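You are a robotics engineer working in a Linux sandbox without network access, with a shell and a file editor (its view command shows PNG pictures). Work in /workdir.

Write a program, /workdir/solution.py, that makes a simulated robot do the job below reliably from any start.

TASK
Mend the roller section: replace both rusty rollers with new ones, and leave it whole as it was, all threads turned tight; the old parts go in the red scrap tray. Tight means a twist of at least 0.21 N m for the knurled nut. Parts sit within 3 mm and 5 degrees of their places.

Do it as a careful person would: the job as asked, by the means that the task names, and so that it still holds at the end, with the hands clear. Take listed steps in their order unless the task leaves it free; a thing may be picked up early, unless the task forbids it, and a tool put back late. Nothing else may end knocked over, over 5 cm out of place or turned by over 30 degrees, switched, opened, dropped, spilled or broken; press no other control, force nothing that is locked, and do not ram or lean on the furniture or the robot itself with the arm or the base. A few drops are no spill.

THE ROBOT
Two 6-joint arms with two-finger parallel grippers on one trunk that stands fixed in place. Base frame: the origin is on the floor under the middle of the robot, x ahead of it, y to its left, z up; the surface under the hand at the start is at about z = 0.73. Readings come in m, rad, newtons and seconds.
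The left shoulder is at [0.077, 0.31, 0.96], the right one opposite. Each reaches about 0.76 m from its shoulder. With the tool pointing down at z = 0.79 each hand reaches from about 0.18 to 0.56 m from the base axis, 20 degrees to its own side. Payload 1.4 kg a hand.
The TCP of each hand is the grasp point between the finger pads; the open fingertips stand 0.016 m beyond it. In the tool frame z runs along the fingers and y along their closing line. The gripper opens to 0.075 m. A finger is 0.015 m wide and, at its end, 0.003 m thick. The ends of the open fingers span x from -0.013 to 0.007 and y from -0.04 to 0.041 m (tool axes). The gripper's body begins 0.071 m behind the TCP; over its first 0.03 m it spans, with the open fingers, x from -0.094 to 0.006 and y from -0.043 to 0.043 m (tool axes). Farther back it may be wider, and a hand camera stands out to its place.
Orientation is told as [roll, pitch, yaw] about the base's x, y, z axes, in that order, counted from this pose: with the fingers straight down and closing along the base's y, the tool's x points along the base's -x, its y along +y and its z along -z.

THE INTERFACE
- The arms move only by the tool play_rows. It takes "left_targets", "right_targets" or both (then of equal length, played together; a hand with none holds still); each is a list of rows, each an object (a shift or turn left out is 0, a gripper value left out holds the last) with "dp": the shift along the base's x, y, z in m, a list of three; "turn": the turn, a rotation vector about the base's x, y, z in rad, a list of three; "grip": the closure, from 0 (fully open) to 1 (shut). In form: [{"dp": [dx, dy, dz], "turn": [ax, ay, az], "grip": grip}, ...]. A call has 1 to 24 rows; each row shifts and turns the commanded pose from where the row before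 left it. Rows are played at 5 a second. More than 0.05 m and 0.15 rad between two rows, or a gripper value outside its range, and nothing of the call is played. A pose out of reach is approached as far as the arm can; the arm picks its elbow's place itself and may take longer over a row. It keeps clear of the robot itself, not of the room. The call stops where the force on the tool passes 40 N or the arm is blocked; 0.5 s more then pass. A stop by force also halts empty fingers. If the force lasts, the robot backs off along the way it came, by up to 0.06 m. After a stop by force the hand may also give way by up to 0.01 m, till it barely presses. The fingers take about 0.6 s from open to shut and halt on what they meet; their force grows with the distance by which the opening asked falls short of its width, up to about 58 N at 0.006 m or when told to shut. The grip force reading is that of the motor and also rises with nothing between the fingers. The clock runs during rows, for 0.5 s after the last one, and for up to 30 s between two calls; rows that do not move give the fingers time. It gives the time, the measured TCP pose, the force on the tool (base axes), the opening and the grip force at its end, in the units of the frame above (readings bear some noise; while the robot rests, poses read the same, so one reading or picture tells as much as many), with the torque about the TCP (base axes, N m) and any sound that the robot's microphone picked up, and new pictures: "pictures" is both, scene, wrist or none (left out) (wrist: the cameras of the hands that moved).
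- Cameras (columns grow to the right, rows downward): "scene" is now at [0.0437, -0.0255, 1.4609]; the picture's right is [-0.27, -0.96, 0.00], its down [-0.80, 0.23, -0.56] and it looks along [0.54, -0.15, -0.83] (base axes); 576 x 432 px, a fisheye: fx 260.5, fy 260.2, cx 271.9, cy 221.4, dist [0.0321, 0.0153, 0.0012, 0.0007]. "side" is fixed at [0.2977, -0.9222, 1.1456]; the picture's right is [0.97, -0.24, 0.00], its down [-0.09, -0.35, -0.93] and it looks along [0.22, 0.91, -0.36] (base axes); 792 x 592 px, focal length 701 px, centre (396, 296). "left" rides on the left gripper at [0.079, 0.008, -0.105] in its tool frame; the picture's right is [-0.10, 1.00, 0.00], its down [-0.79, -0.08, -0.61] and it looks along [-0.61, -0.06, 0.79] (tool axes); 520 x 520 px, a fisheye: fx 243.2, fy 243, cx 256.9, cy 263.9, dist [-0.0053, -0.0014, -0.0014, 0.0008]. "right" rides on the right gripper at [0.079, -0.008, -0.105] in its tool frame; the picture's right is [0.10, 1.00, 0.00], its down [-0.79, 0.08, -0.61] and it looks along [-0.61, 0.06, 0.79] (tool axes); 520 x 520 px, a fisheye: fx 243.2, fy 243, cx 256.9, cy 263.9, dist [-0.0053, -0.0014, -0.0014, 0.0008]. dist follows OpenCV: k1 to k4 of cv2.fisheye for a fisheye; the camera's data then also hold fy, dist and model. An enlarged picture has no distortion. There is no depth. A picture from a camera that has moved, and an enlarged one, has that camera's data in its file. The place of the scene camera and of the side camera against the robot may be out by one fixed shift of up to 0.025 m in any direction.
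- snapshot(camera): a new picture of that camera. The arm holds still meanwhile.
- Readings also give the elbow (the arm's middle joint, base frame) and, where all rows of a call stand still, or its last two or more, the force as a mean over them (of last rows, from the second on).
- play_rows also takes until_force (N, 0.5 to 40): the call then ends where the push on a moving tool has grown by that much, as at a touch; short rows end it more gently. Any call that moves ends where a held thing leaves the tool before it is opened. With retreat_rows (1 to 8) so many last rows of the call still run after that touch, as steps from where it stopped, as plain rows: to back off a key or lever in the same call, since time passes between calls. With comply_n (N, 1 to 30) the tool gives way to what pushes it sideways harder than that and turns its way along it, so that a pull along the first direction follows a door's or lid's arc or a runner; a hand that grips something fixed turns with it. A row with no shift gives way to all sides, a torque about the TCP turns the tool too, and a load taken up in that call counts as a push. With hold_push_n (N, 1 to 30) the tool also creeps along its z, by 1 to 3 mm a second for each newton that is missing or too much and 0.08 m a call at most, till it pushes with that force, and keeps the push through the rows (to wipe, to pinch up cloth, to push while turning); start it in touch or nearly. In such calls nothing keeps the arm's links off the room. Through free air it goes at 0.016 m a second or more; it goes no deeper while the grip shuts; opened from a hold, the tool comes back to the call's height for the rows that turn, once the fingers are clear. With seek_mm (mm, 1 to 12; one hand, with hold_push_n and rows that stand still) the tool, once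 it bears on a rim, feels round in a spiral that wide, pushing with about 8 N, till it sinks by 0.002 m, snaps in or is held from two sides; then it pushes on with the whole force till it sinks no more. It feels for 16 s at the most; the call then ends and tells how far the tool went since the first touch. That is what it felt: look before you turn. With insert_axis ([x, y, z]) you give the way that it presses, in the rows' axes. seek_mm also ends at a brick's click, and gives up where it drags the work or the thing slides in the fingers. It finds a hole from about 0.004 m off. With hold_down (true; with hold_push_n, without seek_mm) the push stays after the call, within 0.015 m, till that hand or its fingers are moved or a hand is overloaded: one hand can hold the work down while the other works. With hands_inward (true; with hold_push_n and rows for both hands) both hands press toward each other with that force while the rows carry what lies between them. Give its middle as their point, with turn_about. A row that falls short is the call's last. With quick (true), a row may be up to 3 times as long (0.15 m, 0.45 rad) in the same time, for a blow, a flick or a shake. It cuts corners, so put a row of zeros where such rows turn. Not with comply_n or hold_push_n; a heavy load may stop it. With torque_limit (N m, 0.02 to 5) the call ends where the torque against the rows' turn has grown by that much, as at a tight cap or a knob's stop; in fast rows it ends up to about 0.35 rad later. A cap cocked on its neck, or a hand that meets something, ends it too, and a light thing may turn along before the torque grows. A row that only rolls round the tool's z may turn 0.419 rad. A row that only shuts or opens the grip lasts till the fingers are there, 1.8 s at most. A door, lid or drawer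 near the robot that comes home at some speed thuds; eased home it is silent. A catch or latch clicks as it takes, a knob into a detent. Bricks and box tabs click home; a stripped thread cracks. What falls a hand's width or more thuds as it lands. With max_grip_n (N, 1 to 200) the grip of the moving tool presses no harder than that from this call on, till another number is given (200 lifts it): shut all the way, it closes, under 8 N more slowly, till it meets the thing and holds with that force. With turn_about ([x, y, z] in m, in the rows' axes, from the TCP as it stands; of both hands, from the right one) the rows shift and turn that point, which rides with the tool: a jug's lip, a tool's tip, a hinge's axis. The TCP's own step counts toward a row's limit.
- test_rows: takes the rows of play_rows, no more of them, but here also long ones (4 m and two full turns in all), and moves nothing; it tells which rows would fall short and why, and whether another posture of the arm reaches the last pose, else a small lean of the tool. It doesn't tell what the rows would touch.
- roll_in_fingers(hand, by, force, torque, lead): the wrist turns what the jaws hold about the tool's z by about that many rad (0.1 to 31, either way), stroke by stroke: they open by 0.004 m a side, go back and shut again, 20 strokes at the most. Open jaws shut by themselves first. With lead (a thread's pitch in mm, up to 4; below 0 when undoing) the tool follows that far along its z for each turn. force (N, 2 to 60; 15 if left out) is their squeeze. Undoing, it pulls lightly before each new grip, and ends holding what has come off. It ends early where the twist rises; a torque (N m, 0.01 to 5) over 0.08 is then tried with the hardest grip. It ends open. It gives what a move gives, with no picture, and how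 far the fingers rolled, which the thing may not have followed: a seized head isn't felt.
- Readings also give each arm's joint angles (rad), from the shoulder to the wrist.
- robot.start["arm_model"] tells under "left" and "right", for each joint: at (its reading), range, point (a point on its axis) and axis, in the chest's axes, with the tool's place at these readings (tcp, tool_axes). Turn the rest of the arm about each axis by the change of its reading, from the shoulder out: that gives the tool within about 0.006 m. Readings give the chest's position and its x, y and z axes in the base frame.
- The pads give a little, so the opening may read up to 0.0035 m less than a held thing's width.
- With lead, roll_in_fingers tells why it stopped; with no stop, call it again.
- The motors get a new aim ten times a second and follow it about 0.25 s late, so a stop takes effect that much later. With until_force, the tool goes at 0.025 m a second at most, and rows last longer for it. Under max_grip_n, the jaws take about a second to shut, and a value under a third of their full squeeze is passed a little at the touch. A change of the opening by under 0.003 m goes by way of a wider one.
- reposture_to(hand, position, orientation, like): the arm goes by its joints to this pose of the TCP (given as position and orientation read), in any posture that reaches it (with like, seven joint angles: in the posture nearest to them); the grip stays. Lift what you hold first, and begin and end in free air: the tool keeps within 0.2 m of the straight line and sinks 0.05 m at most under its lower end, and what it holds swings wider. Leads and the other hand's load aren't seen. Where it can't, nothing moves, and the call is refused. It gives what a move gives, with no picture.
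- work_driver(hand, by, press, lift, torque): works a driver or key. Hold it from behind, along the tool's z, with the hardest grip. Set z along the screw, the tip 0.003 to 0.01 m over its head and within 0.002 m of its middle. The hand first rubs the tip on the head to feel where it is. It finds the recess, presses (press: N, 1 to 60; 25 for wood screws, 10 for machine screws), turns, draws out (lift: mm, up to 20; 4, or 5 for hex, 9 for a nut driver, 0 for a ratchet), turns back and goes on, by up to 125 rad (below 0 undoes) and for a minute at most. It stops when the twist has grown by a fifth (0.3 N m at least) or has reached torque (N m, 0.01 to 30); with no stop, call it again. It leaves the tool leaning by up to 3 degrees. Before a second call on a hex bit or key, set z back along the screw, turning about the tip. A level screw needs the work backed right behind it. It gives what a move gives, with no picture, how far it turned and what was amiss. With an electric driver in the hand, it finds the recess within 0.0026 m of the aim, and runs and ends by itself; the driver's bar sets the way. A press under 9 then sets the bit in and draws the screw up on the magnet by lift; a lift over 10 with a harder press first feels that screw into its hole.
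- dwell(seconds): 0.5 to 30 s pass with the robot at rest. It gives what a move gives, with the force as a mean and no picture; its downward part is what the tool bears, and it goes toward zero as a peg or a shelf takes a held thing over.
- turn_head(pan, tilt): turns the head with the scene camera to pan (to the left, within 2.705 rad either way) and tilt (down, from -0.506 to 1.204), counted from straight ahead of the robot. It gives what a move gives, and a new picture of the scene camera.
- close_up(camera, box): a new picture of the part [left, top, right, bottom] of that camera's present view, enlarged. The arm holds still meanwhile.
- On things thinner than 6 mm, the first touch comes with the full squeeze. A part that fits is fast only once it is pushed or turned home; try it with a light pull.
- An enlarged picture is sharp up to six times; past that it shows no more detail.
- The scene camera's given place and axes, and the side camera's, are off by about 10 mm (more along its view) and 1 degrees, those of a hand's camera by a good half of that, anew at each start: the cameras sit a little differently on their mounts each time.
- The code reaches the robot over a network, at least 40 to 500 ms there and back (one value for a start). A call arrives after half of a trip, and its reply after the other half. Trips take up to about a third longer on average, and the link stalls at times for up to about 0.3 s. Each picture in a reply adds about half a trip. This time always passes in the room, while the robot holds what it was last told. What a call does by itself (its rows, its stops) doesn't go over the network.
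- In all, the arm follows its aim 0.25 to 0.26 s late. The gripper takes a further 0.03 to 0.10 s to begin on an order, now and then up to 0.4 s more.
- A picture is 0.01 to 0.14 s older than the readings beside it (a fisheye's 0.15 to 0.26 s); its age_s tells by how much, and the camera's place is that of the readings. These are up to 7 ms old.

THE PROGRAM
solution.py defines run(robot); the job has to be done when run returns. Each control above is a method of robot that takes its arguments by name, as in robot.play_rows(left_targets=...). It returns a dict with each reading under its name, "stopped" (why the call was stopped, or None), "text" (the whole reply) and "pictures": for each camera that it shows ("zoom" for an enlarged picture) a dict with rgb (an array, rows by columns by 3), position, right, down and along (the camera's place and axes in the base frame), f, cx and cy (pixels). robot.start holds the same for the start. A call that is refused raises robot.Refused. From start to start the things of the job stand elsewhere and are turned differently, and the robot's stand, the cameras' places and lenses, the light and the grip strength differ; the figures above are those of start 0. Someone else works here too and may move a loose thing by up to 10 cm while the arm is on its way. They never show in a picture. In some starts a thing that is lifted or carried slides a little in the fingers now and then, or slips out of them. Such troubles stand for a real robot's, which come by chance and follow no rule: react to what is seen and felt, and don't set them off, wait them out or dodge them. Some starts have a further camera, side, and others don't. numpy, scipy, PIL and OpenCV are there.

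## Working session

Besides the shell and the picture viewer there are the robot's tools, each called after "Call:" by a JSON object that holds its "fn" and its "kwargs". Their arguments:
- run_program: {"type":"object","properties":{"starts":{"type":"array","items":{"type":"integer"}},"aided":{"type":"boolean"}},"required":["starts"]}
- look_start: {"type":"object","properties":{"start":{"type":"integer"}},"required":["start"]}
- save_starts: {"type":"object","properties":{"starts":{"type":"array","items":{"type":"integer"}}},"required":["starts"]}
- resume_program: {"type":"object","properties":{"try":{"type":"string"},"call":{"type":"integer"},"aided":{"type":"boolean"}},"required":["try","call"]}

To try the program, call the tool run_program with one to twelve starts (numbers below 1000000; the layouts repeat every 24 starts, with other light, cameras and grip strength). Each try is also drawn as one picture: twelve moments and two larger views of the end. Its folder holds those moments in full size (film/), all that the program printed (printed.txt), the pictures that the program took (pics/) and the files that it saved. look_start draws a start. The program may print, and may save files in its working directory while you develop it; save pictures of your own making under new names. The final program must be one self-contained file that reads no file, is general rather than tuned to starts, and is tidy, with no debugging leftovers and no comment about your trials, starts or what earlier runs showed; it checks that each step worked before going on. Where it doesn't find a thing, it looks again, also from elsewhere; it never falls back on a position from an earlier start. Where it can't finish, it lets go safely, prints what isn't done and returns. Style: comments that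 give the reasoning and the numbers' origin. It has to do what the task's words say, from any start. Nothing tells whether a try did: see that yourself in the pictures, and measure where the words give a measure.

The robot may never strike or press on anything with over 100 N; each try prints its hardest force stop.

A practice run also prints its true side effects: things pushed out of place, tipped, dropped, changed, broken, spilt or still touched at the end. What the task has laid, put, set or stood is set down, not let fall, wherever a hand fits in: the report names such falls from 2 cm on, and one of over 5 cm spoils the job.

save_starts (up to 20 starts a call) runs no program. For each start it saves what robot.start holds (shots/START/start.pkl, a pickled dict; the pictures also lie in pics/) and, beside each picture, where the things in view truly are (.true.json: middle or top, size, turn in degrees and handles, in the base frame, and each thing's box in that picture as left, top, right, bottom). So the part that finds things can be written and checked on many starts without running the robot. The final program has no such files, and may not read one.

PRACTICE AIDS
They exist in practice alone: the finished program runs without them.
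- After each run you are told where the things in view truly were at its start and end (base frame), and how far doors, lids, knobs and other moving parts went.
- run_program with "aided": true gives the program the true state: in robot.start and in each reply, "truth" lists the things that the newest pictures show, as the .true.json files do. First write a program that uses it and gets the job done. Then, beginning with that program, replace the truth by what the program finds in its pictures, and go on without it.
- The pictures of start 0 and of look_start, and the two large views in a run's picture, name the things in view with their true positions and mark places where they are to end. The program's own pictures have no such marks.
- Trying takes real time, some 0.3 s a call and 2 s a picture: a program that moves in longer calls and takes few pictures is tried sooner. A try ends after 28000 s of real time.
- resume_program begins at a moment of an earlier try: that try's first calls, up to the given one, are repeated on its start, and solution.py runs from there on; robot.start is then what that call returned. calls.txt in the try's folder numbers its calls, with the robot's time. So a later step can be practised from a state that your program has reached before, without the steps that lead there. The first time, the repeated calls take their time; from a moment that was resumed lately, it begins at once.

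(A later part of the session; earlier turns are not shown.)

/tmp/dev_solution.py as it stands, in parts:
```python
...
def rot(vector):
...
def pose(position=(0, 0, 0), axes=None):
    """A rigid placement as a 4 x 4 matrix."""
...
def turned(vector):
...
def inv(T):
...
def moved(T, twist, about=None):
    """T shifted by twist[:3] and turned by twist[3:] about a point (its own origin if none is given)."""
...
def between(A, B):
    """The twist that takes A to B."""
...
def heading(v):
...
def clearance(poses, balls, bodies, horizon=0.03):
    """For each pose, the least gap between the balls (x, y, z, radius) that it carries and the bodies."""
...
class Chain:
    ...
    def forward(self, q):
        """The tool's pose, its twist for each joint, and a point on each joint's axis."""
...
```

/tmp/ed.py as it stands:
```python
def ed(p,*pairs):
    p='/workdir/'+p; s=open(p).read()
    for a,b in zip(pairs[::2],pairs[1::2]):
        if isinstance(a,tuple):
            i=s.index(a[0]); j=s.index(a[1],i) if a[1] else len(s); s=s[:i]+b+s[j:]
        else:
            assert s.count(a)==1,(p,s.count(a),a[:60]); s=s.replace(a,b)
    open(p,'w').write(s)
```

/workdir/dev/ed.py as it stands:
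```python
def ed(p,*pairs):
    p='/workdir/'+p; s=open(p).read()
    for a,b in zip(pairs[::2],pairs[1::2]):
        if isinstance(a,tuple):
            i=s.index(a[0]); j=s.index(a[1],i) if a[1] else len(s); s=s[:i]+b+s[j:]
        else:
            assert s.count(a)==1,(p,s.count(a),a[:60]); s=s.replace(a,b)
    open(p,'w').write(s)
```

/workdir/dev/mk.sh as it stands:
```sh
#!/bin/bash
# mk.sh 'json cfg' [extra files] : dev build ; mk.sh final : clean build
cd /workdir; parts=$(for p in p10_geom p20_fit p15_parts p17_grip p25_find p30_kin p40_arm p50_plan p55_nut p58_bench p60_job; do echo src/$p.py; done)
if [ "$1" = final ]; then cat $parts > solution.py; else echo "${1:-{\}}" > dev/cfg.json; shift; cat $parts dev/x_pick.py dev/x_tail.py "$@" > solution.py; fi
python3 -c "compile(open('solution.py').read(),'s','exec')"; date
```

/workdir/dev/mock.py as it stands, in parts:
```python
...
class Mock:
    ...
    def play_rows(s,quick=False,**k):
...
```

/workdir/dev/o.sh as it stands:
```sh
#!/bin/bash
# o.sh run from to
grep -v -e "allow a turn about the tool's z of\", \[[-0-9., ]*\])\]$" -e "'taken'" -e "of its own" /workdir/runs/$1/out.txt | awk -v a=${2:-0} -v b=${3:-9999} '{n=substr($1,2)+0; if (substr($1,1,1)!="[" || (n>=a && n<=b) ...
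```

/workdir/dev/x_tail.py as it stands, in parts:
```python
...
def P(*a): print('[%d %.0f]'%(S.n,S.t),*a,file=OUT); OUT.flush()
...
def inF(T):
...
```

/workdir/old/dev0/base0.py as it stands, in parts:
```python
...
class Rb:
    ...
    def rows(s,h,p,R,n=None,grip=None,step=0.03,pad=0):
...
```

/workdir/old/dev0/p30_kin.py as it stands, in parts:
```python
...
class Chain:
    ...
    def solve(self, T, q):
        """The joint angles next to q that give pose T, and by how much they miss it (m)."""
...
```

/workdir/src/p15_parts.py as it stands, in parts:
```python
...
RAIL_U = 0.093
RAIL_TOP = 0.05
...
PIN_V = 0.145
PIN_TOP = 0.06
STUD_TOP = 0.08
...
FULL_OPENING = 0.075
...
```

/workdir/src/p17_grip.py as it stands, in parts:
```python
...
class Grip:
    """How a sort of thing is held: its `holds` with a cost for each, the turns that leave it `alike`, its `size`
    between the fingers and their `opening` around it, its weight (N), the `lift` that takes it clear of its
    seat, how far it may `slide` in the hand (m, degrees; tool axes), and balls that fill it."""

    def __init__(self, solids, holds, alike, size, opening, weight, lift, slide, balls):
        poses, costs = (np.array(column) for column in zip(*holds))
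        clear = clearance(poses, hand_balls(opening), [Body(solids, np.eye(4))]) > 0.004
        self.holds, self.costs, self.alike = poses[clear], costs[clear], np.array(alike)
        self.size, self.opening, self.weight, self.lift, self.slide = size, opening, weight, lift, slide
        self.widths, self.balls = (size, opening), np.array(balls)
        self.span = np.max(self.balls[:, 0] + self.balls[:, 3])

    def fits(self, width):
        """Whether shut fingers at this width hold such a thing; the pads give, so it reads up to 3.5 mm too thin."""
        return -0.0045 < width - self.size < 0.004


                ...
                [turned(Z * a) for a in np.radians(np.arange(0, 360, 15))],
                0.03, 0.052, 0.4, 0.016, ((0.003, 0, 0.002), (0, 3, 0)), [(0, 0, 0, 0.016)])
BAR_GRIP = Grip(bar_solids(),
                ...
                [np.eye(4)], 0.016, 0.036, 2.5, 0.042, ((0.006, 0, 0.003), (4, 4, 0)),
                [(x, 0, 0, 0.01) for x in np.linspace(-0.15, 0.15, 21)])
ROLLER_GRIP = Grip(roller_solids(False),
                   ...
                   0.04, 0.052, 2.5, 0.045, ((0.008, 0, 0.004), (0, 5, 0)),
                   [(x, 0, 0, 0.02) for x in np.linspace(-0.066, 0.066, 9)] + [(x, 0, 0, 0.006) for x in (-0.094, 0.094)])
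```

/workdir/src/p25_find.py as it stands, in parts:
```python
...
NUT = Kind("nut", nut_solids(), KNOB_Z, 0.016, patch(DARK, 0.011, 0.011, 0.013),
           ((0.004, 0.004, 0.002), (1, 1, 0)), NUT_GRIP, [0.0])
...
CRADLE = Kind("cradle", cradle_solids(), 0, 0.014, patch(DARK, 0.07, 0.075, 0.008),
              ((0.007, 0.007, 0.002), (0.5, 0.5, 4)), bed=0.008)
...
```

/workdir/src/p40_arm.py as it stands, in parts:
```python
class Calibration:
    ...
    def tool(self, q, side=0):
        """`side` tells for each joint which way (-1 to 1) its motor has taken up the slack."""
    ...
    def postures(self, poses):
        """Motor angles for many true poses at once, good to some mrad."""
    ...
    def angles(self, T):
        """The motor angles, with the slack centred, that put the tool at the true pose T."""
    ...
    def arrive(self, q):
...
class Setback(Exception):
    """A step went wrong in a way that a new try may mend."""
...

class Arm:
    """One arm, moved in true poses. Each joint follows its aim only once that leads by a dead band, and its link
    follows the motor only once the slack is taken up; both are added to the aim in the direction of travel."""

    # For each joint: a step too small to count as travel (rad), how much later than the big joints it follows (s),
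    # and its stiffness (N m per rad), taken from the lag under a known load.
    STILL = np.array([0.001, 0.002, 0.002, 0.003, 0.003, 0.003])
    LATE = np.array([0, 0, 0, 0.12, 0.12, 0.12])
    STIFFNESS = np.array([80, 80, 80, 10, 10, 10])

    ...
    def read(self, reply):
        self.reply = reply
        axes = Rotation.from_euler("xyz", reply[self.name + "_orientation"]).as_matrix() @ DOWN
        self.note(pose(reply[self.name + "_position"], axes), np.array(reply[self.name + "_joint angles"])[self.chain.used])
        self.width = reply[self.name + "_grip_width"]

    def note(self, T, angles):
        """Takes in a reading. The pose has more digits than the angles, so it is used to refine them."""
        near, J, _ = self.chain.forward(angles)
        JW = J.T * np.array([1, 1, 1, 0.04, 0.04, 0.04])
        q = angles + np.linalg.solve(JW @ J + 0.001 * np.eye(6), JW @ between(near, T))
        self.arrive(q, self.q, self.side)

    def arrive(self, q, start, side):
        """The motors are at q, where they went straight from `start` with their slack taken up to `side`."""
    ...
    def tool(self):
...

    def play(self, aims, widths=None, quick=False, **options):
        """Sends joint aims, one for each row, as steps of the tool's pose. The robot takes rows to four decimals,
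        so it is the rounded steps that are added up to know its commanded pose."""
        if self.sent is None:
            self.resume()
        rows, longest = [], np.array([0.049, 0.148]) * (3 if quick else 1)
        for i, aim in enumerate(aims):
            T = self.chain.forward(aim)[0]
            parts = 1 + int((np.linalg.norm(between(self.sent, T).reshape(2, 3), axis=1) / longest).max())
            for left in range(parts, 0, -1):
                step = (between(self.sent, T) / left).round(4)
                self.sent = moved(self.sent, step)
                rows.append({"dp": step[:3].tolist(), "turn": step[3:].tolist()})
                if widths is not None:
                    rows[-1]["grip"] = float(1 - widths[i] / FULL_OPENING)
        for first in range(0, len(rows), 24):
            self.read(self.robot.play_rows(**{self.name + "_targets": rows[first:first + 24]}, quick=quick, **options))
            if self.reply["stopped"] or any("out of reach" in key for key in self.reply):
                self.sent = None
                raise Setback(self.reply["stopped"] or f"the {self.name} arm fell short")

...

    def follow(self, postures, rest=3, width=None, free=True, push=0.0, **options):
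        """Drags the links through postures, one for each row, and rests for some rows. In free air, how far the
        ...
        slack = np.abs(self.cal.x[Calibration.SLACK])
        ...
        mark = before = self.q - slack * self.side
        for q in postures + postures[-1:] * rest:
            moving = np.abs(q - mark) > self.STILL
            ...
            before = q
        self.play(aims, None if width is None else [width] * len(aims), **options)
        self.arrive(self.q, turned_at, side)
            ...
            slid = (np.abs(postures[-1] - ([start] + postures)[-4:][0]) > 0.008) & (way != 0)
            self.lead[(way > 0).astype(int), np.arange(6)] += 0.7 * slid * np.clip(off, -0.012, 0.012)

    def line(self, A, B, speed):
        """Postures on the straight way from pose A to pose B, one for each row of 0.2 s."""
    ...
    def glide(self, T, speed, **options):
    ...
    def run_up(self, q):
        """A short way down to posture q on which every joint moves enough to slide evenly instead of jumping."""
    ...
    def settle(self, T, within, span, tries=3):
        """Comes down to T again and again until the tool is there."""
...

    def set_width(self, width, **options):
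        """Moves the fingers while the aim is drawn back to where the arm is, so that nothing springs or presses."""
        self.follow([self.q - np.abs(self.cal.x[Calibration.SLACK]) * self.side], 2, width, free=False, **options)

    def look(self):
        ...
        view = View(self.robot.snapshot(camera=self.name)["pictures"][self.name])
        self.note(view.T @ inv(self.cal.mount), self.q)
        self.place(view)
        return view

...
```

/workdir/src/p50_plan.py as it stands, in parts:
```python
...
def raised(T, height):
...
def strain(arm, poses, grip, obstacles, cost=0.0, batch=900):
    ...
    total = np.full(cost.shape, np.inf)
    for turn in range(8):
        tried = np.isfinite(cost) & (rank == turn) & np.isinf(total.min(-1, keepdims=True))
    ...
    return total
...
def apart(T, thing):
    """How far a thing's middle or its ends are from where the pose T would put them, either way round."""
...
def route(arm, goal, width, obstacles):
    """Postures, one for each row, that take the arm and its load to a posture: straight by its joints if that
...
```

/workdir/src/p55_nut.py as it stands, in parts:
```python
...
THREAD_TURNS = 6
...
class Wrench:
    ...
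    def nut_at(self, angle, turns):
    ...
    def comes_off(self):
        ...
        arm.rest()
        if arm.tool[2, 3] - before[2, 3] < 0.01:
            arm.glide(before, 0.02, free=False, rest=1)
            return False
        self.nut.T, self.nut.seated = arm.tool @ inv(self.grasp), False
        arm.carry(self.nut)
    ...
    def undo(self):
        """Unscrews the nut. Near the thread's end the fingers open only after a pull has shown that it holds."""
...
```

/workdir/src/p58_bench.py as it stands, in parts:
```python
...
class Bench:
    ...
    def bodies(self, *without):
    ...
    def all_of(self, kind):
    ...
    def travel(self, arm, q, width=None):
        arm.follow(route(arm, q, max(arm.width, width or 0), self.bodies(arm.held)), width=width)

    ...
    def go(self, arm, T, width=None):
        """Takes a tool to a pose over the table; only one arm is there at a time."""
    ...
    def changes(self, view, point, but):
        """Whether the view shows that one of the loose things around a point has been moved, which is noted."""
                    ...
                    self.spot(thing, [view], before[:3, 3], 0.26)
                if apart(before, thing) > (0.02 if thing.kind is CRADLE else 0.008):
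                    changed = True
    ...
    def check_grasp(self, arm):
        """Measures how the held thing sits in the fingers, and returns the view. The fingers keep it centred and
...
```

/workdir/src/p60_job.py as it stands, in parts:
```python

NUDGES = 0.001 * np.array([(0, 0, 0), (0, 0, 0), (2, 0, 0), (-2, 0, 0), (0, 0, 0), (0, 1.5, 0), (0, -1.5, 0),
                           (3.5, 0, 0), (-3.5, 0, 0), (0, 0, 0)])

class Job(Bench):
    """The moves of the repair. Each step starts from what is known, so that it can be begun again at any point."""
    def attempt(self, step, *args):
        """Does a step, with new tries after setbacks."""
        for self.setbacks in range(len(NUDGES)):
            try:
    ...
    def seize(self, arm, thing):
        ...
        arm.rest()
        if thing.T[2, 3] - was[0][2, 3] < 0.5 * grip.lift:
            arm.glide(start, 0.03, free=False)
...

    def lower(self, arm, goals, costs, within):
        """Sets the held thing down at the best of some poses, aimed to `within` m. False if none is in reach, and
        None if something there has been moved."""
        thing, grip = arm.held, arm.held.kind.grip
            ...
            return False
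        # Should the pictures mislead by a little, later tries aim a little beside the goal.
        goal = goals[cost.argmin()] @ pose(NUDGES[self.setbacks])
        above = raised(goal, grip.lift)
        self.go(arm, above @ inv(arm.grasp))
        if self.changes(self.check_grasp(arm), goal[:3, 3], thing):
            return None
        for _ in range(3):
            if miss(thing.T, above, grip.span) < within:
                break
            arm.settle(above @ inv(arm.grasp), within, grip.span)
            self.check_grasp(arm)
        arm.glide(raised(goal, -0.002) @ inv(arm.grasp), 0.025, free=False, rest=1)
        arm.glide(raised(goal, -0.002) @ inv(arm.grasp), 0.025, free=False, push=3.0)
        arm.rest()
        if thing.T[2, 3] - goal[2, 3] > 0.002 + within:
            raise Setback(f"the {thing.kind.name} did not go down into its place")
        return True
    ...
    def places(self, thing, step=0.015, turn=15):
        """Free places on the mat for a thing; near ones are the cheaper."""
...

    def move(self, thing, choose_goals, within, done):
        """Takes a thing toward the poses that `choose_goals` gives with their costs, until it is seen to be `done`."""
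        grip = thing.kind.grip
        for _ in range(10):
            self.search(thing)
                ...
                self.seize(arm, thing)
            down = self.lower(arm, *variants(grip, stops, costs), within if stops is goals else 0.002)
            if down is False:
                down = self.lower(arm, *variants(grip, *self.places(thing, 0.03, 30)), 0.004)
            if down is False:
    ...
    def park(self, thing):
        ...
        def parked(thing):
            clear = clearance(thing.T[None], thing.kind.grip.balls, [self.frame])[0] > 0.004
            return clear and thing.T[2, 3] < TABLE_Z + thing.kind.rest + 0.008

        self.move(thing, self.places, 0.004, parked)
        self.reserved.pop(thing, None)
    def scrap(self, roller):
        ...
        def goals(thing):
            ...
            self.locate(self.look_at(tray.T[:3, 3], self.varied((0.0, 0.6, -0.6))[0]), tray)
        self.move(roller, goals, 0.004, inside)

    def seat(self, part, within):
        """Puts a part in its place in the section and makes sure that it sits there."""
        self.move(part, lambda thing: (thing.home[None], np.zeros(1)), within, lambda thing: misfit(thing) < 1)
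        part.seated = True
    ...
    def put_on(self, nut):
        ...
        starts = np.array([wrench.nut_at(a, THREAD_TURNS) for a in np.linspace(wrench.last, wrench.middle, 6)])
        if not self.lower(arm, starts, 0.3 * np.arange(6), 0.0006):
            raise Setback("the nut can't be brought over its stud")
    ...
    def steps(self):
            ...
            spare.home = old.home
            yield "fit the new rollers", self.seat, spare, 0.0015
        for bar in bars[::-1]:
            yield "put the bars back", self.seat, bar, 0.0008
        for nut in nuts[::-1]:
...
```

```bash
cd /workdir; cp -r src /tmp/src_bak_a; cat > /tmp/p1.py <<'EOF'
exec(open('/workdir/dev/ed.py').read())
ed('src/p40_arm.py',
'''        self.note(view.T @ inv(self.cal.mount), self.q)
''','',
'''        self.note(pose(reply[self.name + "_position"], axes), np.array(reply[self.name + "_joint angles"])[self.chain.used])
        self.width = reply[self.name + "_grip_width"]

    def note(self, T, angles):
        """Takes in a reading. The pose has more digits than the angles, so it is used to refine them."""
        near, J, _ = self.chain.forward(angles)
        JW = J.T * np.array([1, 1, 1, 0.04, 0.04, 0.04])
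        q = angles + np.linalg.solve(JW @ J + 0.001 * np.eye(6), JW @ between(near, T))
        self.arrive(q, self.q, self.side)
''','''        angles = np.array(reply[self.name + "_joint angles"])[self.chain.used]
        # The pose is read to more digits than the angles, so it is used to refine them.
        near, J, _ = self.chain.forward(angles)
        JW = J.T * np.array([1, 1, 1, 0.04, 0.04, 0.04])
        off = between(near, pose(reply[self.name + "_position"], axes))
        self.arrive(angles + np.linalg.solve(JW @ J + 0.001 * np.eye(6), JW @ off), self.q, self.side)
        self.width = reply[self.name + "_grip_width"]
''',
'+= 0.7 * slid','+= 0.4 * slid',
)
ed('src/p17_grip.py',
'''seat, how far it may `slide` in the hand (m, degrees; tool axes), and balls that fill it."""

    def __init__(self, solids, holds, alike, size, opening, weight, lift, slide, balls):''',
'''seat, how far it may `slide` in the hand (m, degrees; tool axes), and balls that fill it. On the way into its
    seat it has to pass `ledges`: each has a height over the seat, meets the thing at some distance from its
    middle, and leaves it some play (m along, m across, rad about the vertical)."""

    def __init__(self, solids, holds, alike, size, opening, weight, lift, slide, balls, ledges):''',
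'self.widths, self.balls = (size, opening), np.array(balls)','self.widths, self.balls, self.ledges = (size, opening), np.array(balls), ledges',
'[(0, 0, 0, 0.016)])','''[(0, 0, 0, 0.016)],
                [(0.0045, 0, (0.0011, 0.0011, 1))])''',
'np.linspace(-0.15, 0.15, 21)])','''np.linspace(-0.15, 0.15, 21)],
                [(STUD_TOP - RAIL_TOP, 0, (0.0018, 0.0018, 1)), (PIN_TOP - RAIL_TOP, PIN_V, (0.0015, 0.0015, 0.01))])''',
'for x in (-0.094, 0.094)])','''for x in (-0.094, 0.094)],
                   [(0.025, 0.084, (0.0023, 0.01, 1)), (0.011, RAIL_U, (0.0023, 0.003, 0.03))])''')
ed('src/p60_job.py',
('NUDGES = 0.001','class Job'),'''def feel_in(arm, goal):
    """Takes the held part past the ledges over its seat by touch, since the pictures may mislead by more than its
    play. It dabs where the seat most likely is; each dab that is stopped rules out the places around it. Returns
    the goal as corrected."""
    thing, level = arm.held, rot(Z * heading(goal[:3, 0]))
    # Where the seat may truly be: along the part, across it, and turned about the vertical.
    seats = np.random.default_rng(0).standard_t(5, (1500, 3)) * (0.0012, 0.0012, 0.004)
    belief, drift = np.ones(len(seats)), np.zeros(3)

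    def at(offset, height):
        return moved(goal, np.r_[level @ (*offset[:2], height), 0, 0, offset[2]])

    for ledge, reach, play in thing.kind.grip.ledges:
        nearness = np.exp(-0.5 * (((seats[:400, None] - seats) / np.minimum(play, (0.002, 0.002, 0.006))) ** 2).sum(2))
        for _ in range(20):
            aim = seats[(nearness @ belief).argmax()]
            over, under = (at(aim - drift, ledge + height) @ inv(arm.grasp) for height in (0.002, -0.008))
            arm.follow(arm.run_up(arm.cal.angles(over)) + arm.line(over, under, 0.015), 2, free=False)
            off = between(goal, thing.T)
            landed = np.r_[off[:3] @ level[:, :2], off[5]]
            fits = np.exp(-np.linalg.norm((seats - landed) / play, axis=1) ** 4)
            height = off[2] + reach * abs(thing.T[2, 0])
            DAB(arm, thing, aim, drift, landed, height, ledge)
            if height < ledge - 0.004:
                belief *= fits + 0.05
                break
            belief *= 1 - 0.9 * fits
            drift += 0.4 * (landed - aim)
        else:
            raise Setback(f"the {thing.kind.name} did not find its seat")
    return at(np.average(seats, 0, belief) - drift, 0)


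''',
'range(len(NUDGES))','range(8)',
('        # Should the pictures mislead','        arm.glide(raised(goal, -0.002)'),'''        goal = goals[cost.argmin()]
        above = raised(goal, grip.lift)
        self.go(arm, above @ inv(arm.grasp))
        if self.changes(self.check_grasp(arm), goal[:3, 3], thing):
            return None
        if self.in_section(thing, goal):
            goal = feel_in(arm, goal)
        else:
            arm.settle(above @ inv(arm.grasp), 0.003, grip.span)
''',
'''        if thing.T[2, 3] - goal[2, 3] > 0.002 + within:
''','''        if thing.T[2, 3] - goal[2, 3] > 0.005:
            self.reserved[object()] = thing.at(goal)
''',
'''    def lower(self, arm, goals, costs, within):
        """Sets the held thing down at the best of some poses, aimed to `within` m. False if none is in reach, and
        None if something there has been moved."""''','''    def in_section(self, thing, T):
        return clearance(T[None], thing.kind.grip.balls, [self.frame])[0] < 0.004

    def lower(self, arm, goals, costs):
        """Sets the held thing down at the best of some poses. False if none is in reach, and None if something
        there has been moved. A place where it doesn't go down is kept free from then on."""''',
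'def move(self, thing, choose_goals, within, done)','def move(self, thing, choose_goals, done)',
', within if stops is goals else 0.002)',')',
'self.places(thing, 0.03, 30)), 0.004)','self.places(thing, 0.03, 30)))',
'''            clear = clearance(thing.T[None], thing.kind.grip.balls, [self.frame])[0] > 0.004
            return clear and thing''','''            return not self.in_section(thing, thing.T) and thing''',
'self.move(thing, self.places, 0.004, parked)','self.move(thing, self.places, parked)',
'self.move(roller, goals, 0.004, inside)','self.move(roller, goals, inside)',
'def seat(self, part, within)','def seat(self, part)',
'np.zeros(1)), within, lambda','np.zeros(1)), lambda',
'0.3 * np.arange(6), 0.0006)','0.3 * np.arange(6))',
'spare, 0.0015','spare','bar, 0.0008','bar',
'< 0.5 * grip.lift','< 0.35 * grip.lift',
)
ed('src/p58_bench.py',
'''        arm.follow(route(arm, q, max(arm.width, width or 0), self.bodies(arm.held)), width=width)''',
'''        run_up = arm.run_up(q)
        arm.follow(route(arm, run_up[0], max(arm.width, width or 0), self.bodies(arm.held)) + run_up[1:], width=width)''',
'''                if apart(before, thing) > (0.02 if thing.kind is CRADLE else 0.008):''',
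'''                # A fit is the less exact the farther off the thing is, and the cradle's edges are faint.
                doubt = 0.004 + 0.04 * np.linalg.norm(before[:3, 3] - view.T[:3, 3]) + 0.012 * (thing.kind is CRADLE)
                if apart(before, thing) > doubt:''')
EOF
python3 /tmp/p1.py
cat >> dev/x_tail.py <<'EOF'
def DAB(arm,thing,aim,drift,landed,height,ledge):
    k=(1e3,1e3,57.3); P('   dab %.0f'%(ledge*1e3),'aim',(aim*k).round(1),'drift',(drift*k).round(1),'at',(landed*k).round(1),'h %.1f'%(height*1e3),'tilt %.1f'%np.degrees(thing.T[2,0]),'F',arm.reply[arm.name+'_contact_force'])
EOF
cat > dev/e8.py <<'EOF'

def extra(job):
    far=job.frame.T[0,3]>0.45
    nut=job.all_of(NUT)[int(far)]; w=job.attempt(job.wrench_on,nut); arm=w.arm; n=arm.name
    w.turns=0; w.undo(); job.check_grasp(arm)
    starts=np.array([w.nut_at(a,THREAD_TURNS) for a in np.linspace(w.last,w.middle,6)]); rng=np.random.default_rng(1)
    for rep in range(5):
        job.go(arm,pose((-0.06,rng.uniform(-0.1,0.1),0.03))@w.nut_at(w.middle,6)@inv(arm.grasp)); job.check_grasp(arm)
        try:
            job.lower(arm,starts,0.3*np.arange(6)+(np.arange(6)<rep)*9); job.check_grasp(arm)
        except Setback: pass
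        if rep in (0,3):
            g=arm.held.T; g=pose((*g[:2,3],starts[0,2,3]),rot(Z*heading(g[:3,0]))); P('map around',inF(g))
            for i in range(12):
                d=np.r_[rng.uniform(-3,3,2)*1e-3,0]; over,under=(pose(d+Z*(0.0045+h))@g@inv(arm.grasp) for h in (0.002,-0.008))
                arm.follow(arm.run_up(arm.cal.angles(over))+arm.line(over,under,0.015),2,free=False); o=between(g,arm.held.T)*1e3; Fz=arm.reply[n+'_contact_force']
                P('   map',(d[:2]*1e3).round(1),o[:3].round(1),Fz)
        arm.glide(raised(arm.tool,0.025),0.03,free=False)
    P('lead',(arm.lead*1e3).round(0).tolist())
    job.attempt(job.screw_on,nut); P('lead',(arm.lead*1e3).round(0).tolist())
EOF
dev/mk.sh '{"until":3}' dev/e8.py
```

```text
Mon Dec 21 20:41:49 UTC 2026
```

Call:
{"fn": "run_program", "kwargs": {"starts": [4,1], "aided": true}}

```text
start 4: the program ran to its end; ended at 306 s after 93 calls; force stops 0; side effects: none; picture: runs/019_start4/film.png
truly, at the start (base frame, m): steel roller middle [0.436, 0.271, 0.75], turned -73.0 degrees; steel roller middle [0.545, -0.105, 0.774], turned -90.0 degrees; steel roller middle [0.417, 0.061, 0.75], turned 93.0 degrees; steel roller middle [0.545, -0.245, 0.774], turned -90.0 degrees; guide bar middle [0.452, -0.14, 0.789], turned -90.0 degrees; guide bar middle [0.638, -0.14, 0.789], turned -90.0 degrees; knurled nut middle [0.452, -0.14, 0.808], turned -90.0 degrees; knurled nut middle [0.638, -0.14, 0.808], turned -90.0 degrees; rusty roller middle [0.545, -0.035, 0.774], turned -90.0 degrees; rusty roller middle [0.545, -0.175, 0.774], turned -90.0 degrees; red scrap tray top [0.515, -0.475, 0.733], turned -90.0 degrees; roller cradle middle [0.515, 0.18, 0.74], turned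 -90.0 degrees; scrap tray middle [0.515, -0.475, 0.752], turned -90.0 degrees
truly, at the end (base frame, m): steel roller middle [0.436, 0.271, 0.75], turned -73.0 degrees; steel roller middle [0.545, -0.105, 0.774], turned -90.0 degrees; steel roller middle [0.417, 0.061, 0.75], turned 93.0 degrees; steel roller middle [0.545, -0.245, 0.774], turned -90.0 degrees; guide bar middle [0.452, -0.14, 0.789], turned -90.0 degrees; guide bar middle [0.637, -0.14, 0.789], turned -90.0 degrees; knurled nut middle [0.452, -0.14, 0.808], turned -90.0 degrees; knurled nut middle [0.61, -0.156, 0.743], turned -143.0 degrees; rusty roller middle [0.545, -0.035, 0.774], turned -90.0 degrees; rusty roller middle [0.545, -0.175, 0.774], turned -90.0 degrees; red scrap tray top [0.515, -0.475, 0.733], turned -90.0 degrees; leaflet middle [0.82, -0.116, 0.863], turned -80.0 degrees; roller cradle middle [0.515, 0.18, 0.74], turned -90.0 degrees; scrap tray middle [0.515, -0.475, 0.752], turned -90.0 degrees; spare reflector middle [0.495, 0.685, 0.739], turned 10.0 degrees; brown mailer right front ear middle [0.363, 0.885, 0.731], turned to -0.0 degrees (shut 90.0, open 0.0)
truly, parts that move: brown mailer right inner wall turns from 90 (shut) to 0 (open) degrees: 0 at the start, 0 to 0 on the way, 0 at the end; brown mailer right wall top turns from 90 (shut) to 0 (open) degrees: 0 at the start, 0 to 0 on the way, 0 at the end; brown mailer right front ear turns from 90 (shut) to 0 (open) degrees: -0 at the start, -0 to -0 on the way, -0 at the end; brown mailer right outer wall turns from 90 (shut) to 0 (open) degrees: 0 at the start, 0 to 0 on the way, 0 at the end
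EXC

start 1: the program ran to its end; ended at 231 s after 75 calls; force stops 1, the hardest at 46 N; side effects: rr knob0 is still touched; picture: runs/019_start1/film.png
truly, at the start (base frame, m): steel roller middle [0.324, 0.208, 0.758], turned -98.0 degrees; steel roller middle [0.395, -0.155, 0.774], turned -90.0 degrees; steel roller middle [0.518, 0.042, 0.75], turned 126.0 degrees; steel roller middle [0.395, -0.295, 0.774], turned -90.0 degrees; guide bar middle [0.302, -0.19, 0.789], turned -90.0 degrees; guide bar middle [0.488, -0.19, 0.789], turned -90.0 degrees; knurled nut middle [0.302, -0.19, 0.808], turned -90.0 degrees; knurled nut middle [0.488, -0.19, 0.808], turned -90.0 degrees; rusty roller middle [0.395, -0.085, 0.774], turned -90.0 degrees; rusty roller middle [0.395, -0.225, 0.774], turned -90.0 degrees; red scrap tray top [0.365, -0.525, 0.733], turned -90.0 degrees; roller cradle middle [0.319, 0.172, 0.74], turned -98.0 degrees; scrap tray middle [0.365, -0.525, 0.752], turned -90.0 degrees; leaflet middle [0.707, -0.303, 0.863], turned -87.0 degrees
truly, at the end (base frame, m): steel roller middle [0.324, 0.208, 0.758], turned -98.0 degrees; steel roller middle [0.395, -0.155, 0.774], turned -90.0 degrees; steel roller middle [0.518, 0.042, 0.75], turned 126.0 degrees; steel roller middle [0.395, -0.295, 0.774], turned -90.0 degrees; guide bar middle [0.302, -0.19, 0.789], turned -90.0 degrees; guide bar middle [0.488, -0.19, 0.789], turned -90.0 degrees; knurled nut middle [0.302, -0.19, 0.816], turned -131.0 degrees; knurled nut middle [0.488, -0.19, 0.808], turned -90.0 degrees; rusty roller middle [0.395, -0.085, 0.774], turned -90.0 degrees; rusty roller middle [0.395, -0.225, 0.774], turned -90.0 degrees;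 red scrap tray top [0.365, -0.525, 0.733], turned -90.0 degrees; spare reflector middle [0.345, 0.635, 0.739], turned 10.0 degrees; scrap tray middle [0.365, -0.525, 0.752], turned -90.0 degrees; brown mailer right front ear middle [0.213, 0.835, 0.731], turned to -0.0 degrees (shut 90.0, open 0.0); brown mailer right inner wall middle [0.31, 0.761, 0.731], turned to 0.0 degrees (shut 90.0, open 0.0); brown mailer right wall top middle [0.31, 0.795, 0.731], turned to 0.0 degrees (shut 90.0, open 0.0)
truly, parts that move: brown mailer right outer wall turns from 90 (shut) to 0 (open) degrees: 0 at the start, 0 to 0 on the way, 0 at the end; brown mailer right front ear turns from 90 (shut) to 0 (open) degrees: -0 at the start, -0 to -0 on the way, -0 at the end; brown mailer front wall turns from 90 (shut) to 0 (open) degrees: 0 at the start, 0 to 0 on the way, 0 at the end; brown mailer right inner wall turns from 90 (shut) to 0 (open) degrees: 0 at the start, 0 to 0 on the way, 0 at the end; brown mailer right wall top turns from 90 (shut) to 0 (open) degrees: 0 at the start, 0 to 0 on the way, 0 at the end
EXC
```

```bash
cd /workdir; dev/o.sh 019_start4 | grep -v -e 'stroke.* 5[0-9]\.' -e '^ ' | tail -n +17 | cut -c1-160; dev/o.sh 019_start1 | tail -n +29 | cut -c1-160 | grep -v '^ '
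```

```text
[28 89]   locate nut 91 [93.   0.2 82.2 -0.  -0. ] moved [-0.   0.2  0.2 -0.   0.  -0. ] err [-0.   0.2  4.2] yaw 0.0 tilt(true) 0.0
[31 97]  reach True [-0.5 -0.4  0.2  0.1 -0.  -0.1]
[79 273]   pull False 1.6 mm -5 N; 9.3 mm 2 N;
[85 286]   pull False 1.0 mm -5 N; 0.4 mm 0 N;
[91 300]   pull False 1.8 mm 2 N; 17.6 mm 3 N;
[93 306]    ! stopped in row 8 (right hand): the held thing left the tool; the commanded pose is now the measured one [('stopped in row 8 (right hand)', 'the he
[93 306] SETBACK stopped in row 8 (right hand): the held thing left the tool; the commanded pose is now the
[93 306] Traceback (most recent call last):
<run_path>.Setback: stopped in row 8 (right hand): the held thing left the tool; the commanded pose is now the measured one

[51 168]   look r placed 0.97 [ 0.6  0.5  0.3  0.1 -0.1  0.1]
[51 168]   grasp nut 100 w 28.5 [-94.3  -1.  112.  -35.8  -0.2] slid [-0.3 -0.1  0.7  0.   0.2  0. ] err [-0.3 -0.   4. ] yaw 0.0 tilt(true) 0.0
[54 176]   look r placed 0.90 [-0.   0.1  0.2 -0.  -0.1  0. ]
[54 176]   grasp nut 100 w 28.5 [-151.6    1.4  118.8   24.    -0. ] slid [-0.2  0.   0.3  0.   0.1 -0. ] err [0.4 0.4 3.8] yaw 0.0 tilt(true) 1.0
[56 182]   look r placed 0.97 [ 0.3  0.  -0.1 -0.  -0.   0. ]
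[56 182]   grasp nut 100 w 28.5 [-93.2  -0.4 105.2 -59.9  -0.1] slid [-0.1 -0.   0.3  0.   0.1  0. ] err [-0.2 -0.4  3.2] yaw 0.0 tilt(true) 0.0
[57 186]    dab 4 aim [ 0.2  0.  -0. ] drift [0. 0. 0.] at [-0.   0.1  0. ] h -0.6 tilt 0.0 F [-0.4, 0.9, 6.5]
[60 189]  lower True [-93.3  -0.1  88.8 -60.    0. ] F [0.6, 1.5, 9.2]
[61 189]   look r placed 0.99 [ 0.2  0.1  0.3  0.  -0.1  0.1]
[61 189]   grasp nut 100 w 28.5 [-93.2   0.1  89.  -59.9  -0.1] slid [-0.2  0.   0.2  0.   0.  -0. ] err [-0.2  0.1  3. ] yaw 0.0 tilt(true) 0.0
[61 189] map around [-93.2   0.1  89.5 -59.9   0. ]
[62 193]    map [ 2.7 -2.1] [ 3.6 -1.3  4.1] [-1.1, 1.2, 11.0]
[63 196]    map [ 2.7 -1.1] [ 3.3 -0.8  4.1] [-2.0, 0.2, 10.8]
[64 199]    map [-0.5  2. ] [0.3 1.8 3.9] [-1.5, -0.5, 10.3]
[65 202]    map [-0.5  0.3] [ 0.2  0.1 -0.4] [-0.8, 2.4, 7.6]
[66 205]    map [-2.8  1.5] [-2.3  1.7  4.1] [-0.5, 1.7, 11.7]
[67 208]    map [ 0.2 -1. ] [ 0.5 -0.1 -0.2] [-2.0, 0.8, 7.3]
[68 211]    map [ 1.7 -1.2] [ 1.6 -0.9  3.8] [-1.2, 0.4, 10.7]
[69 214]    map [-0.3 -2.2] [ 0.7 -1.9  4. ] [0.0, 0.7, 11.1]
[70 217]    map [-0.6 -1.8] [ 0.2 -0.2 -0.1] [-0.5, 2.1, 7.3]
[71 220]    map [-1.4  1.5] [-0.9  2.4  3.9] [-1.5, 1.2, 11.3]
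[72 224]    map [-1.3 -0.1] [-0.   0.  -0.4] [-2.6, -0.8, 7.4]
[73 226]    map [2.9 2.8] [ 0.1  0.2 -0.5] [-3.5, -0.7, 8.4]
[75 231]    ! stopped in row 7 (right hand): the force on the tool passed its limit at 46 N (the readings are from after the stop); the commande [('stopped in r
[75 231] SETBACK stopped in row 7 (right hand): the force on the tool passed its limit at 46 N (the reading
[75 231] Traceback (most recent call last):
<run_path>.Setback: stopped in row 7 (right hand): the force on the tool passed its limit at 46 N (the readings are from after the stop); the commanded pose is 
```

```bash
cd /workdir; dev/o.sh 019_start4 24 93 | cut -c1-160 | grep -v '^ ' | tail -32; cat /tmp/c.py; python3 /tmp/c.py 019_start4 right 72 93
```

```text
[33 104]   stroke 0.25 w 27.5 G 53.9 Tz -0.03 F [-3.7, 0.6, 0.3] at [ 1.1  0.9 -1.8]
[35 112]   stroke 0.50 w 27.2 G 53.7 Tz -0.01 F [-1.4, 0.7, -0.1] at [ 0.3  0.2 -2. ]
[37 120]   stroke 0.76 w 27.1 G 53.8 Tz 0.03 F [0.8, 1.4, -0.7] at [-0.3 -0.8 -1.9]
[39 128]   stroke 1.01 w 27.0 G 53.7 Tz -0.06 F [-5.8, 1.0, -0.2] at [ 1.1  0.6 -2.2]
[41 135]   stroke 1.27 w 27.0 G 54.0 Tz -0.05 F [-0.6, 0.6, -0.8] at [-0.2 -0.9 -1.8]
[43 143]   stroke 1.52 w 27.0 G 52.9 Tz -0.02 F [4.7, 1.5, 0.7] at [ 0.2  0.5 -1.6]
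[45 151]   stroke 1.77 w 26.9 G 52.4 Tz -0.06 F [-5.2, 2.0, 0.8] at [ 0.9  0.3 -0.5]
[47 158]   stroke 2.03 w 27.1 G 54.0 Tz 0.02 F [0.2, 1.0, 1.2] at [ 0.3  0.2 -1.2]
[49 166]   stroke 2.28 w 27.1 G 53.7 Tz 0.01 F [1.1, 1.2, 0.2] at [-0.2 -1.   0.7]
[51 174]   stroke 2.53 w 27.5 G 54.1 Tz -0.05 F [-1.3, 0.6, 0.0] at [-0.2 -0.9 -1.7]
[53 182]   stroke 2.79 w 27.0 G 54.3 Tz 0.02 F [-6.0, -0.5, -0.7] at [-1.8 -1.4 -2.4]
[55 190]   stroke 3.04 w 27.9 G 53.8 Tz -0.02 F [2.1, 0.6, 1.9] at [0.7 1.4 2.9]
[57 197]   stroke 3.29 w 28.1 G 53.7 Tz -0.02 F [1.9, 1.3, -0.6] at [0.8 0.7 0.2]
[59 205]   stroke 3.55 w 28.1 G 53.4 Tz 0.02 F [0.5, 1.0, 0.2] at [ 0.  -0.3  1.3]
[61 213]   stroke 3.80 w 28.5 G 54.0 Tz 0.01 F [0.5, 1.2, -0.2] at [-0.  -0.1  1.7]
[63 221]   stroke 4.06 w 28.1 G 54.2 Tz -0.04 F [0.2, -0.3, 0.9] at [0.4 0.1 1.9]
[65 229]   stroke 4.31 w 28.3 G 54.2 Tz 0.01 F [3.2, 0.6, 0.0] at [0.1 0.1 2. ]
[67 237]   stroke 4.57 w 28.2 G 52.9 Tz 0.0 F [-0.7, 1.5, 0.3] at [-0.9 -0.7  0.9]
[69 244]   stroke 4.82 w 28.5 G 53.8 Tz -0.03 F [2.2, 0.9, 0.4] at [0.9 1.3 3.7]
[71 252]   stroke 5.07 w 28.9 G 54.1 Tz 0.02 F [1.1, 0.9, -0.2] at [-1.4 -0.3  1.4]
[73 260]   stroke 5.33 w 28.3 G 53.7 Tz -0.05 F [-9.4, 0.9, 0.1] at [-6.8 -0.8 -7.2]
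[75 268]   stroke 5.58 w 28.6 G 54.3 Tz -0.01 F [3.3, -0.1, 3.3] at [-0.2 -1.   4.2]
[79 273]   pull False 1.6 mm -5 N; 9.3 mm 2 N;
[81 281]   stroke 5.83 w 28.7 G 53.4 Tz -0.05 F [-1.1, 0.3, -1.0] at [0.8 0.4 4.6]
[85 286]   pull False 1.0 mm -5 N; 0.4 mm 0 N;
[87 294]   stroke 6.09 w 29.1 G 53.8 Tz 0.01 F [0.5, -0.2, 1.0] at [-0.5 -1.   8.2]
[91 300]   pull False 1.8 mm 2 N; 17.6 mm 3 N;
[93 306]    ! stopped in row 8 (right hand): the held thing left the tool; the commanded pose is now the measured one [('stopped in row 8 (right hand)', 'the he
[93 306] SETBACK stopped in row 8 (right hand): the held thing left the tool; the commanded pose is now the
[93 306] Traceback (most recent call last):
<run_path>.Setback: stopped in row 8 (right hand): the held thing left the tool; the commanded pose is now the measured one

exec(open('/workdir/dev/dw.py').read())
run,h,a,b=sys.argv[1],sys.argv[2],int(sys.argv[3]),int(sys.argv[4])
C=calls(run); S_=states(run); st=[s for s in S_ if s['n']<a][-1]; job=loads(st['job']); arm=[x for x in job.arms if x.name==h][0]; arm.held=None
T=arm.sent
for n in range(st['n']+1,b+1):
    c=C[n]; r=c['r']
    if c['name']=='snapshot':
        v=getview(c); q0=arm.q; arm.note(v.T@inv(arm.cal.mount),arm.q)
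        if n>=a: print(n,'   snap dq',((arm.q-q0)*1e3).round(1),mm(between(arm.chain.forward(q0)[0],arm.chain.forward(arm.q)[0])).round(2))
        continue
    if c['name']=='reposture_to': T=pose(c['args']['position'],Rotation.from_euler('xyz',c['args']['orientation']).as_matrix()@DOWN)
    q0=arm.q; arm.read(r)
    if c['name']!='play_rows' or h+'_targets' not in c['args']:
        if n>=a: print(n,c['name'],'dq',((arm.q-q0)*1e3).round(1))
        continue
    rows=c['args'][h+'_targets']; Ts=[]
    for x in rows: T=moved(T,np.r_[x.get('dp',[0]*3),x.get('turn',[0]*3)]); Ts.append(T)
    qa=arm.chain.backward(np.array(Ts))
    if n>=a: print(n,len(rows),'q',(arm.q*1e3).round(0).astype(int).tolist(),'aim-q',((qa[-1]-arm.q)*1e3).round(1),'last',((qa[-1]-qa[max(0,len(qa)-7)])*1e3).round(0).astype(int).tolist())
72 15 q [374, 1187, 704, 794, 2117, 807] aim-q [  6.4  21.   -2.7 -11.1  12.6  -4.6] last [102, 270, -487, 484, 437, 611]
73 16 q [148, 1265, 579, 896, 1010, -724] aim-q [ -8.3 -18.3  38.7 -44.3 -13.   -2.4] last [-76, 243, -511, 467, -318, -496]
74 15 q [372, 1164, 747, 774, 2115, 807] aim-q [  8.6  43.7 -46.6  10.   14.9  -4.5] last [102, 270, -487, 484, 436, 611]
75 16 q [146, 1240, 596, 867, 1009, -722] aim-q [ -6.2   6.7  20.7 -13.8 -12.2  -4.4] last [-76, 244, -512, 467, -318, -497]
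76 dwell dq [ 0.   0.5 -0.7  0.8 -0.5 -2.6]
77 6 q [150, 1298, 471, 942, 1017, -727] aim-q [ -2.6 -21.1   6.1  34.5  -6.2   4. ] last [0, 34, -75, 49, 0, 0]
78 dwell dq [ 0.1 -0.6  1.  -0.5  0.7 -1.4]
79 2 q [149, 1232, 586, 849, 1010, -723] aim-q [ -1.6 -14.7  20.7   2.7 -14.7  -0.1] last [0, 0, 0, 44, 3, -2]
80 15 q [373, 1181, 714, 783, 2114, 805] aim-q [  7.4  25.6 -14.2   1.6  15.6  -2.4] last [101, 270, -487, 484, 436, 611]
81 16 q [147, 1232, 614, 846, 1005, -718] aim-q [-6.9 14.   2.1  7.6 -8.5 -8.8] last [-76, 243, -512, 467, -317, -496]
82 dwell dq [-0.  -0.2  0.9 -0.7 -0.   0. ]
83 6 q [149, 1275, 523, 903, 1008, -720] aim-q [ -0.6 -11.1 -16.8  46.3  -1.    4.2] last [0, 30, -66, 46, 0, 0]
84 dwell dq [ 0.   2.  -4.4  4.   0.   0.8]
85 2 q [149, 1235, 607, 848, 1008, -709] aim-q [ -0.6 -26.   18.6 -17.2  -0.2  -6.4] last [0, 0, 1, 36, 1, -1]
86 15 q [373, 1162, 752, 775, 2116, 808] aim-q [  7.4  44.5 -53.9  11.7  13.6  -4.8] last [101, 270, -488, 483, 434, 608]
87 16 q [146, 1261, 536, 915, 1007, -725] aim-q [ -5.9 -14.6  79.5 -60.4 -10.6  -2.2] last [-76, 244, -513, 467, -318, -497]
88 dwell dq [-0.3  0.5 -1.8 -0.6 -0.7 -0.9]
89 6 q [148, 1332, 374, 1052, 1009, -722] aim-q [ -1.3 -11.8  18.6  -6.2  -0.5  -1.1] last [0, 26, -90, 65, 0, 0]
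90 dwell dq [-0.3  0.6 -0.7  0.2 -2.2 -2.1]
91 3 q [148, 1236, 534, 888, 1005, -722] aim-q [-1.2  2.4 11.6 10.6  3.5 -1.1] last [0, -28, 66, -16, 0, 0]
92 15 q [374, 1177, 719, 782, 2118, 805] aim-q [  6.9  29.8 -20.7   4.8  12.   -2.3] last [101, 271, -488, 484, 436, 611]
93 16 q [311, 990, 1112, 360, 1775, 312] aim-q [ -170.6   256.4  -496.5   494.9  -778.4 -1038.5] last [-76, 244, -512, 467, -318, -496]
```

```bash
cd /workdir; cat > /tmp/p2.py <<'EOF'
exec(open('/workdir/dev/ed.py').read())
ed('src/p40_arm.py',
'''class Arm:
''','''def eased(path):
    """The way through these postures, with rows added where the heavy joints would start or stop so sharply that
    they overshoot and stick there. Their step may change by 0.012 rad from row to row."""
    steps = np.repeat(np.abs(np.diff(path, axis=0) * (1, 1, 0.5, 0, 0, 0)).max(1), 4)
    gone = np.cumsum(steps / 4) - steps / 8
    speed = np.sqrt(np.min(np.r_[0, steps, 0] ** 2 + 0.024 * np.abs(gone[:, None] - np.r_[0, gone, steps.sum() / 4]), 1))
    time = np.r_[0, np.cumsum(np.maximum(1, steps / (speed + 1e-9)) / 4)]
    marks = np.interp(np.linspace(0, time[-1], 1 + round(time[-1]))[1:], time, np.arange(len(time)) / 4)
    return list(np.column_stack([np.interp(marks, np.arange(len(path)), joint) for joint in np.transpose(path)]))


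class Arm:
''',
'''        for first in range(0, len(rows), 24):
            self.read(self.robot.play_rows(**{self.name + "_targets": rows[first:first + 24]}, quick=quick, **options))
''','''        # The arm stops between calls, so a long way is cut early rather than near its end.
        for end in range(len(rows), 0, -24)[::-1]:
            self.read(self.robot.play_rows(**{self.name + "_targets": rows[max(0, end - 24):end]}, quick=quick))
''',
'def play(self, aims, widths=None, quick=False, **options)','def play(self, aims, width, quick)',
'for i, aim in enumerate(aims):','for aim in aims:',
'''                if widths is not None:
                    rows[-1]["grip"] = float(1 - widths[i] / FULL_OPENING)''','''                if width is not None:
                    rows[-1]["grip"] = float(1 - width / FULL_OPENING)''',
'free=True, push=0.0, **options)','free=True, push=0.0, quick=False)',
'self.play(aims, None if width is None else [width] * len(aims), **options)','self.play(aims, width, quick)',
'''        for q in postures + postures[-1:] * rest:''','''        postures = eased([before] + postures)
        for q in postures + postures[-1:] * rest:''',
'def set_width(self, width, **options)','def set_width(self, width)','2, width, free=False, **options)','2, width, free=False)',
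)
ed('src/p55_nut.py',
'''        if arm.tool[2, 3] - before[2, 3] < 0.01:
            arm.glide(before, 0.02, free=False, rest=1)
            return False
''','''        if arm.tool[2, 3] - before[2, 3] < 0.006:
            arm.glide(before, 0.02, free=False, rest=1)
            if arm.tool[2, 3] - before[2, 3] < 0.006:
                return False
''')
ed('dev/e8.py','if rep in (0,3):','if rep in (0,):','range(12)','range(10)',"                P('   map',(d[:2]*1e3).round(1),o[:3].round(1),Fz)\n","""                P('   map',(d[:2]*1e3).round(1),o[:3].round(1),Fz)
                if o[2]<2: arm.glide(arm.tool@turned(-Z*0.1),0.03,free=False)
""")
EOF
python3 /tmp/p2.py; dev/mk.sh '{"until":3}' dev/e8.py
```

```text
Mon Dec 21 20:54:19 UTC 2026
```

Call:
{"fn": "run_program", "kwargs": {"starts": [4,0], "aided": true}}

```text
start 4: the program ran to its end; ended at 1188 s after 361 calls; force stops 0; side effects: rr knob1 is still touched; picture: runs/020_start4/film.png
truly, at the start (base frame, m): steel roller middle [0.436, 0.271, 0.75], turned -73.0 degrees; steel roller middle [0.545, -0.105, 0.774], turned -90.0 degrees; steel roller middle [0.417, 0.061, 0.75], turned 93.0 degrees; steel roller middle [0.545, -0.245, 0.774], turned -90.0 degrees; guide bar middle [0.452, -0.14, 0.789], turned -90.0 degrees; guide bar middle [0.638, -0.14, 0.789], turned -90.0 degrees; knurled nut middle [0.452, -0.14, 0.808], turned -90.0 degrees; knurled nut middle [0.638, -0.14, 0.808], turned -90.0 degrees; rusty roller middle [0.545, -0.035, 0.774], turned -90.0 degrees; rusty roller middle [0.545, -0.175, 0.774], turned -90.0 degrees; red scrap tray top [0.515, -0.475, 0.733], turned -90.0 degrees; roller cradle middle [0.515, 0.18, 0.74], turned -90.0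 degrees; scrap tray middle [0.515, -0.475, 0.752], turned -90.0 degrees
truly, at the end (base frame, m): steel roller middle [0.436, 0.271, 0.75], turned -73.0 degrees; steel roller middle [0.545, -0.105, 0.774], turned -90.0 degrees; steel roller middle [0.417, 0.061, 0.75], turned 93.0 degrees; steel roller middle [0.545, -0.245, 0.774], turned -90.0 degrees; guide bar middle [0.452, -0.14, 0.789], turned -90.0 degrees; guide bar middle [0.638, -0.14, 0.789], turned -90.0 degrees; knurled nut middle [0.452, -0.14, 0.808], turned -90.0 degrees; knurled nut middle [0.649, -0.138, 0.814], turned -96.0 degrees; rusty roller middle [0.545, -0.035, 0.774], turned -90.0 degrees; rusty roller middle [0.545, -0.175, 0.774], turned -90.0 degrees; red scrap tray top [0.515, -0.475, 0.733], turned -90.0 degrees; leaflet middle [0.82, -0.116, 0.863], turned -80.0 degrees; roller cradle middle [0.515, 0.18, 0.74], turned -90.0 degrees; scrap tray middle [0.515, -0.475, 0.752], turned -90.0 degrees; spare reflector middle [0.495, 0.685, 0.739], turned 10.0 degrees; brown mailer right front ear middle [0.363, 0.885, 0.731], turned to -0.0 degrees (shut 90.0, open 0.0)
truly, parts that move: brown mailer right front ear turns from 90 (shut) to 0 (open) degrees: -0 at the start, -0 to -0 on the way, -0 at the end; brown mailer right inner wall turns from 90 (shut) to 0 (open) degrees: 0 at the start, 0 to 0 on the way, 0 at the end
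GIVEUP find the parts the nut did not slip over its stud

start 0: the program ran to its end; ended at 304 s after 73 calls; force stops 1, the hardest at 40 N; side effects: rr knob1 is still touched; picture: runs/020_start0/film.png
truly, at the start (base frame, m): steel roller middle [0.521, 0.363, 0.75], turned -90.0 degrees; steel roller middle [0.495, -0.055, 0.774], turned -90.0 degrees; steel roller middle [0.502, 0.174, 0.758], turned -125.0 degrees; steel roller middle [0.495, -0.195, 0.774], turned -90.0 degrees; guide bar middle [0.402, -0.09, 0.789], turned -90.0 degrees; guide bar middle [0.588, -0.09, 0.789], turned -90.0 degrees; knurled nut middle [0.402, -0.09, 0.808], turned -90.0 degrees; knurled nut middle [0.588, -0.09, 0.808], turned -90.0 degrees; rusty roller middle [0.495, 0.015, 0.774], turned -90.0 degrees; rusty roller middle [0.495, -0.125, 0.774], turned -90.0 degrees; red scrap tray top [0.465, -0.425, 0.733], turned -90.0 degrees; scrap tray middle [0.465, -0.425, 0.752], turned -90.0 degrees; spare reflector middle [0.445, 0.735, 0.739], turned 10.0 degrees; roller cradle middle [0.523, 0.204, 0.74], turned -125.0 degrees; leaflet middle [0.747, -0.168, 0.863], turned -82.0 degrees
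truly, at the end (base frame, m): steel roller middle [0.521, 0.363, 0.75], turned -90.0 degrees; steel roller middle [0.495, -0.055, 0.774], turned -90.0 degrees; steel roller middle [0.502, 0.174, 0.758], turned -125.0 degrees; steel roller middle [0.495, -0.195, 0.774], turned -90.0 degrees; guide bar middle [0.402, -0.09, 0.789], turned -90.0 degrees; guide bar middle [0.587, -0.09, 0.789], turned -90.0 degrees; knurled nut middle [0.402, -0.09, 0.808], turned -90.0 degrees; knurled nut middle [0.588, -0.09, 0.816], turned 131.0 degrees; rusty roller middle [0.495, 0.015, 0.774], turned -90.0 degrees; rusty roller middle [0.495, -0.125, 0.774], turned -90.0 degrees; red scrap tray top [0.465, -0.425, 0.733], turned -90.0 degrees; leaflet middle [0.747, -0.168, 0.863], turned -82.0 degrees; roller cradle middle [0.523, 0.204, 0.74], turned -125.0 degrees; scrap tray middle [0.465, -0.425, 0.752], turned -90.0 degrees; spare reflector middle [0.445, 0.735, 0.739], turned 10.0 degrees
truly, parts that move: brown mailer right front ear turns from 90 (shut) to 0 (open) degrees: -0 at the start, -0 to -0 on the way, -0 at the end; brown mailer right inner wall turns from 90 (shut) to 0 (open) degrees: 0 at the start, 0 to 0 on the way, 0 at the end
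EXC
```

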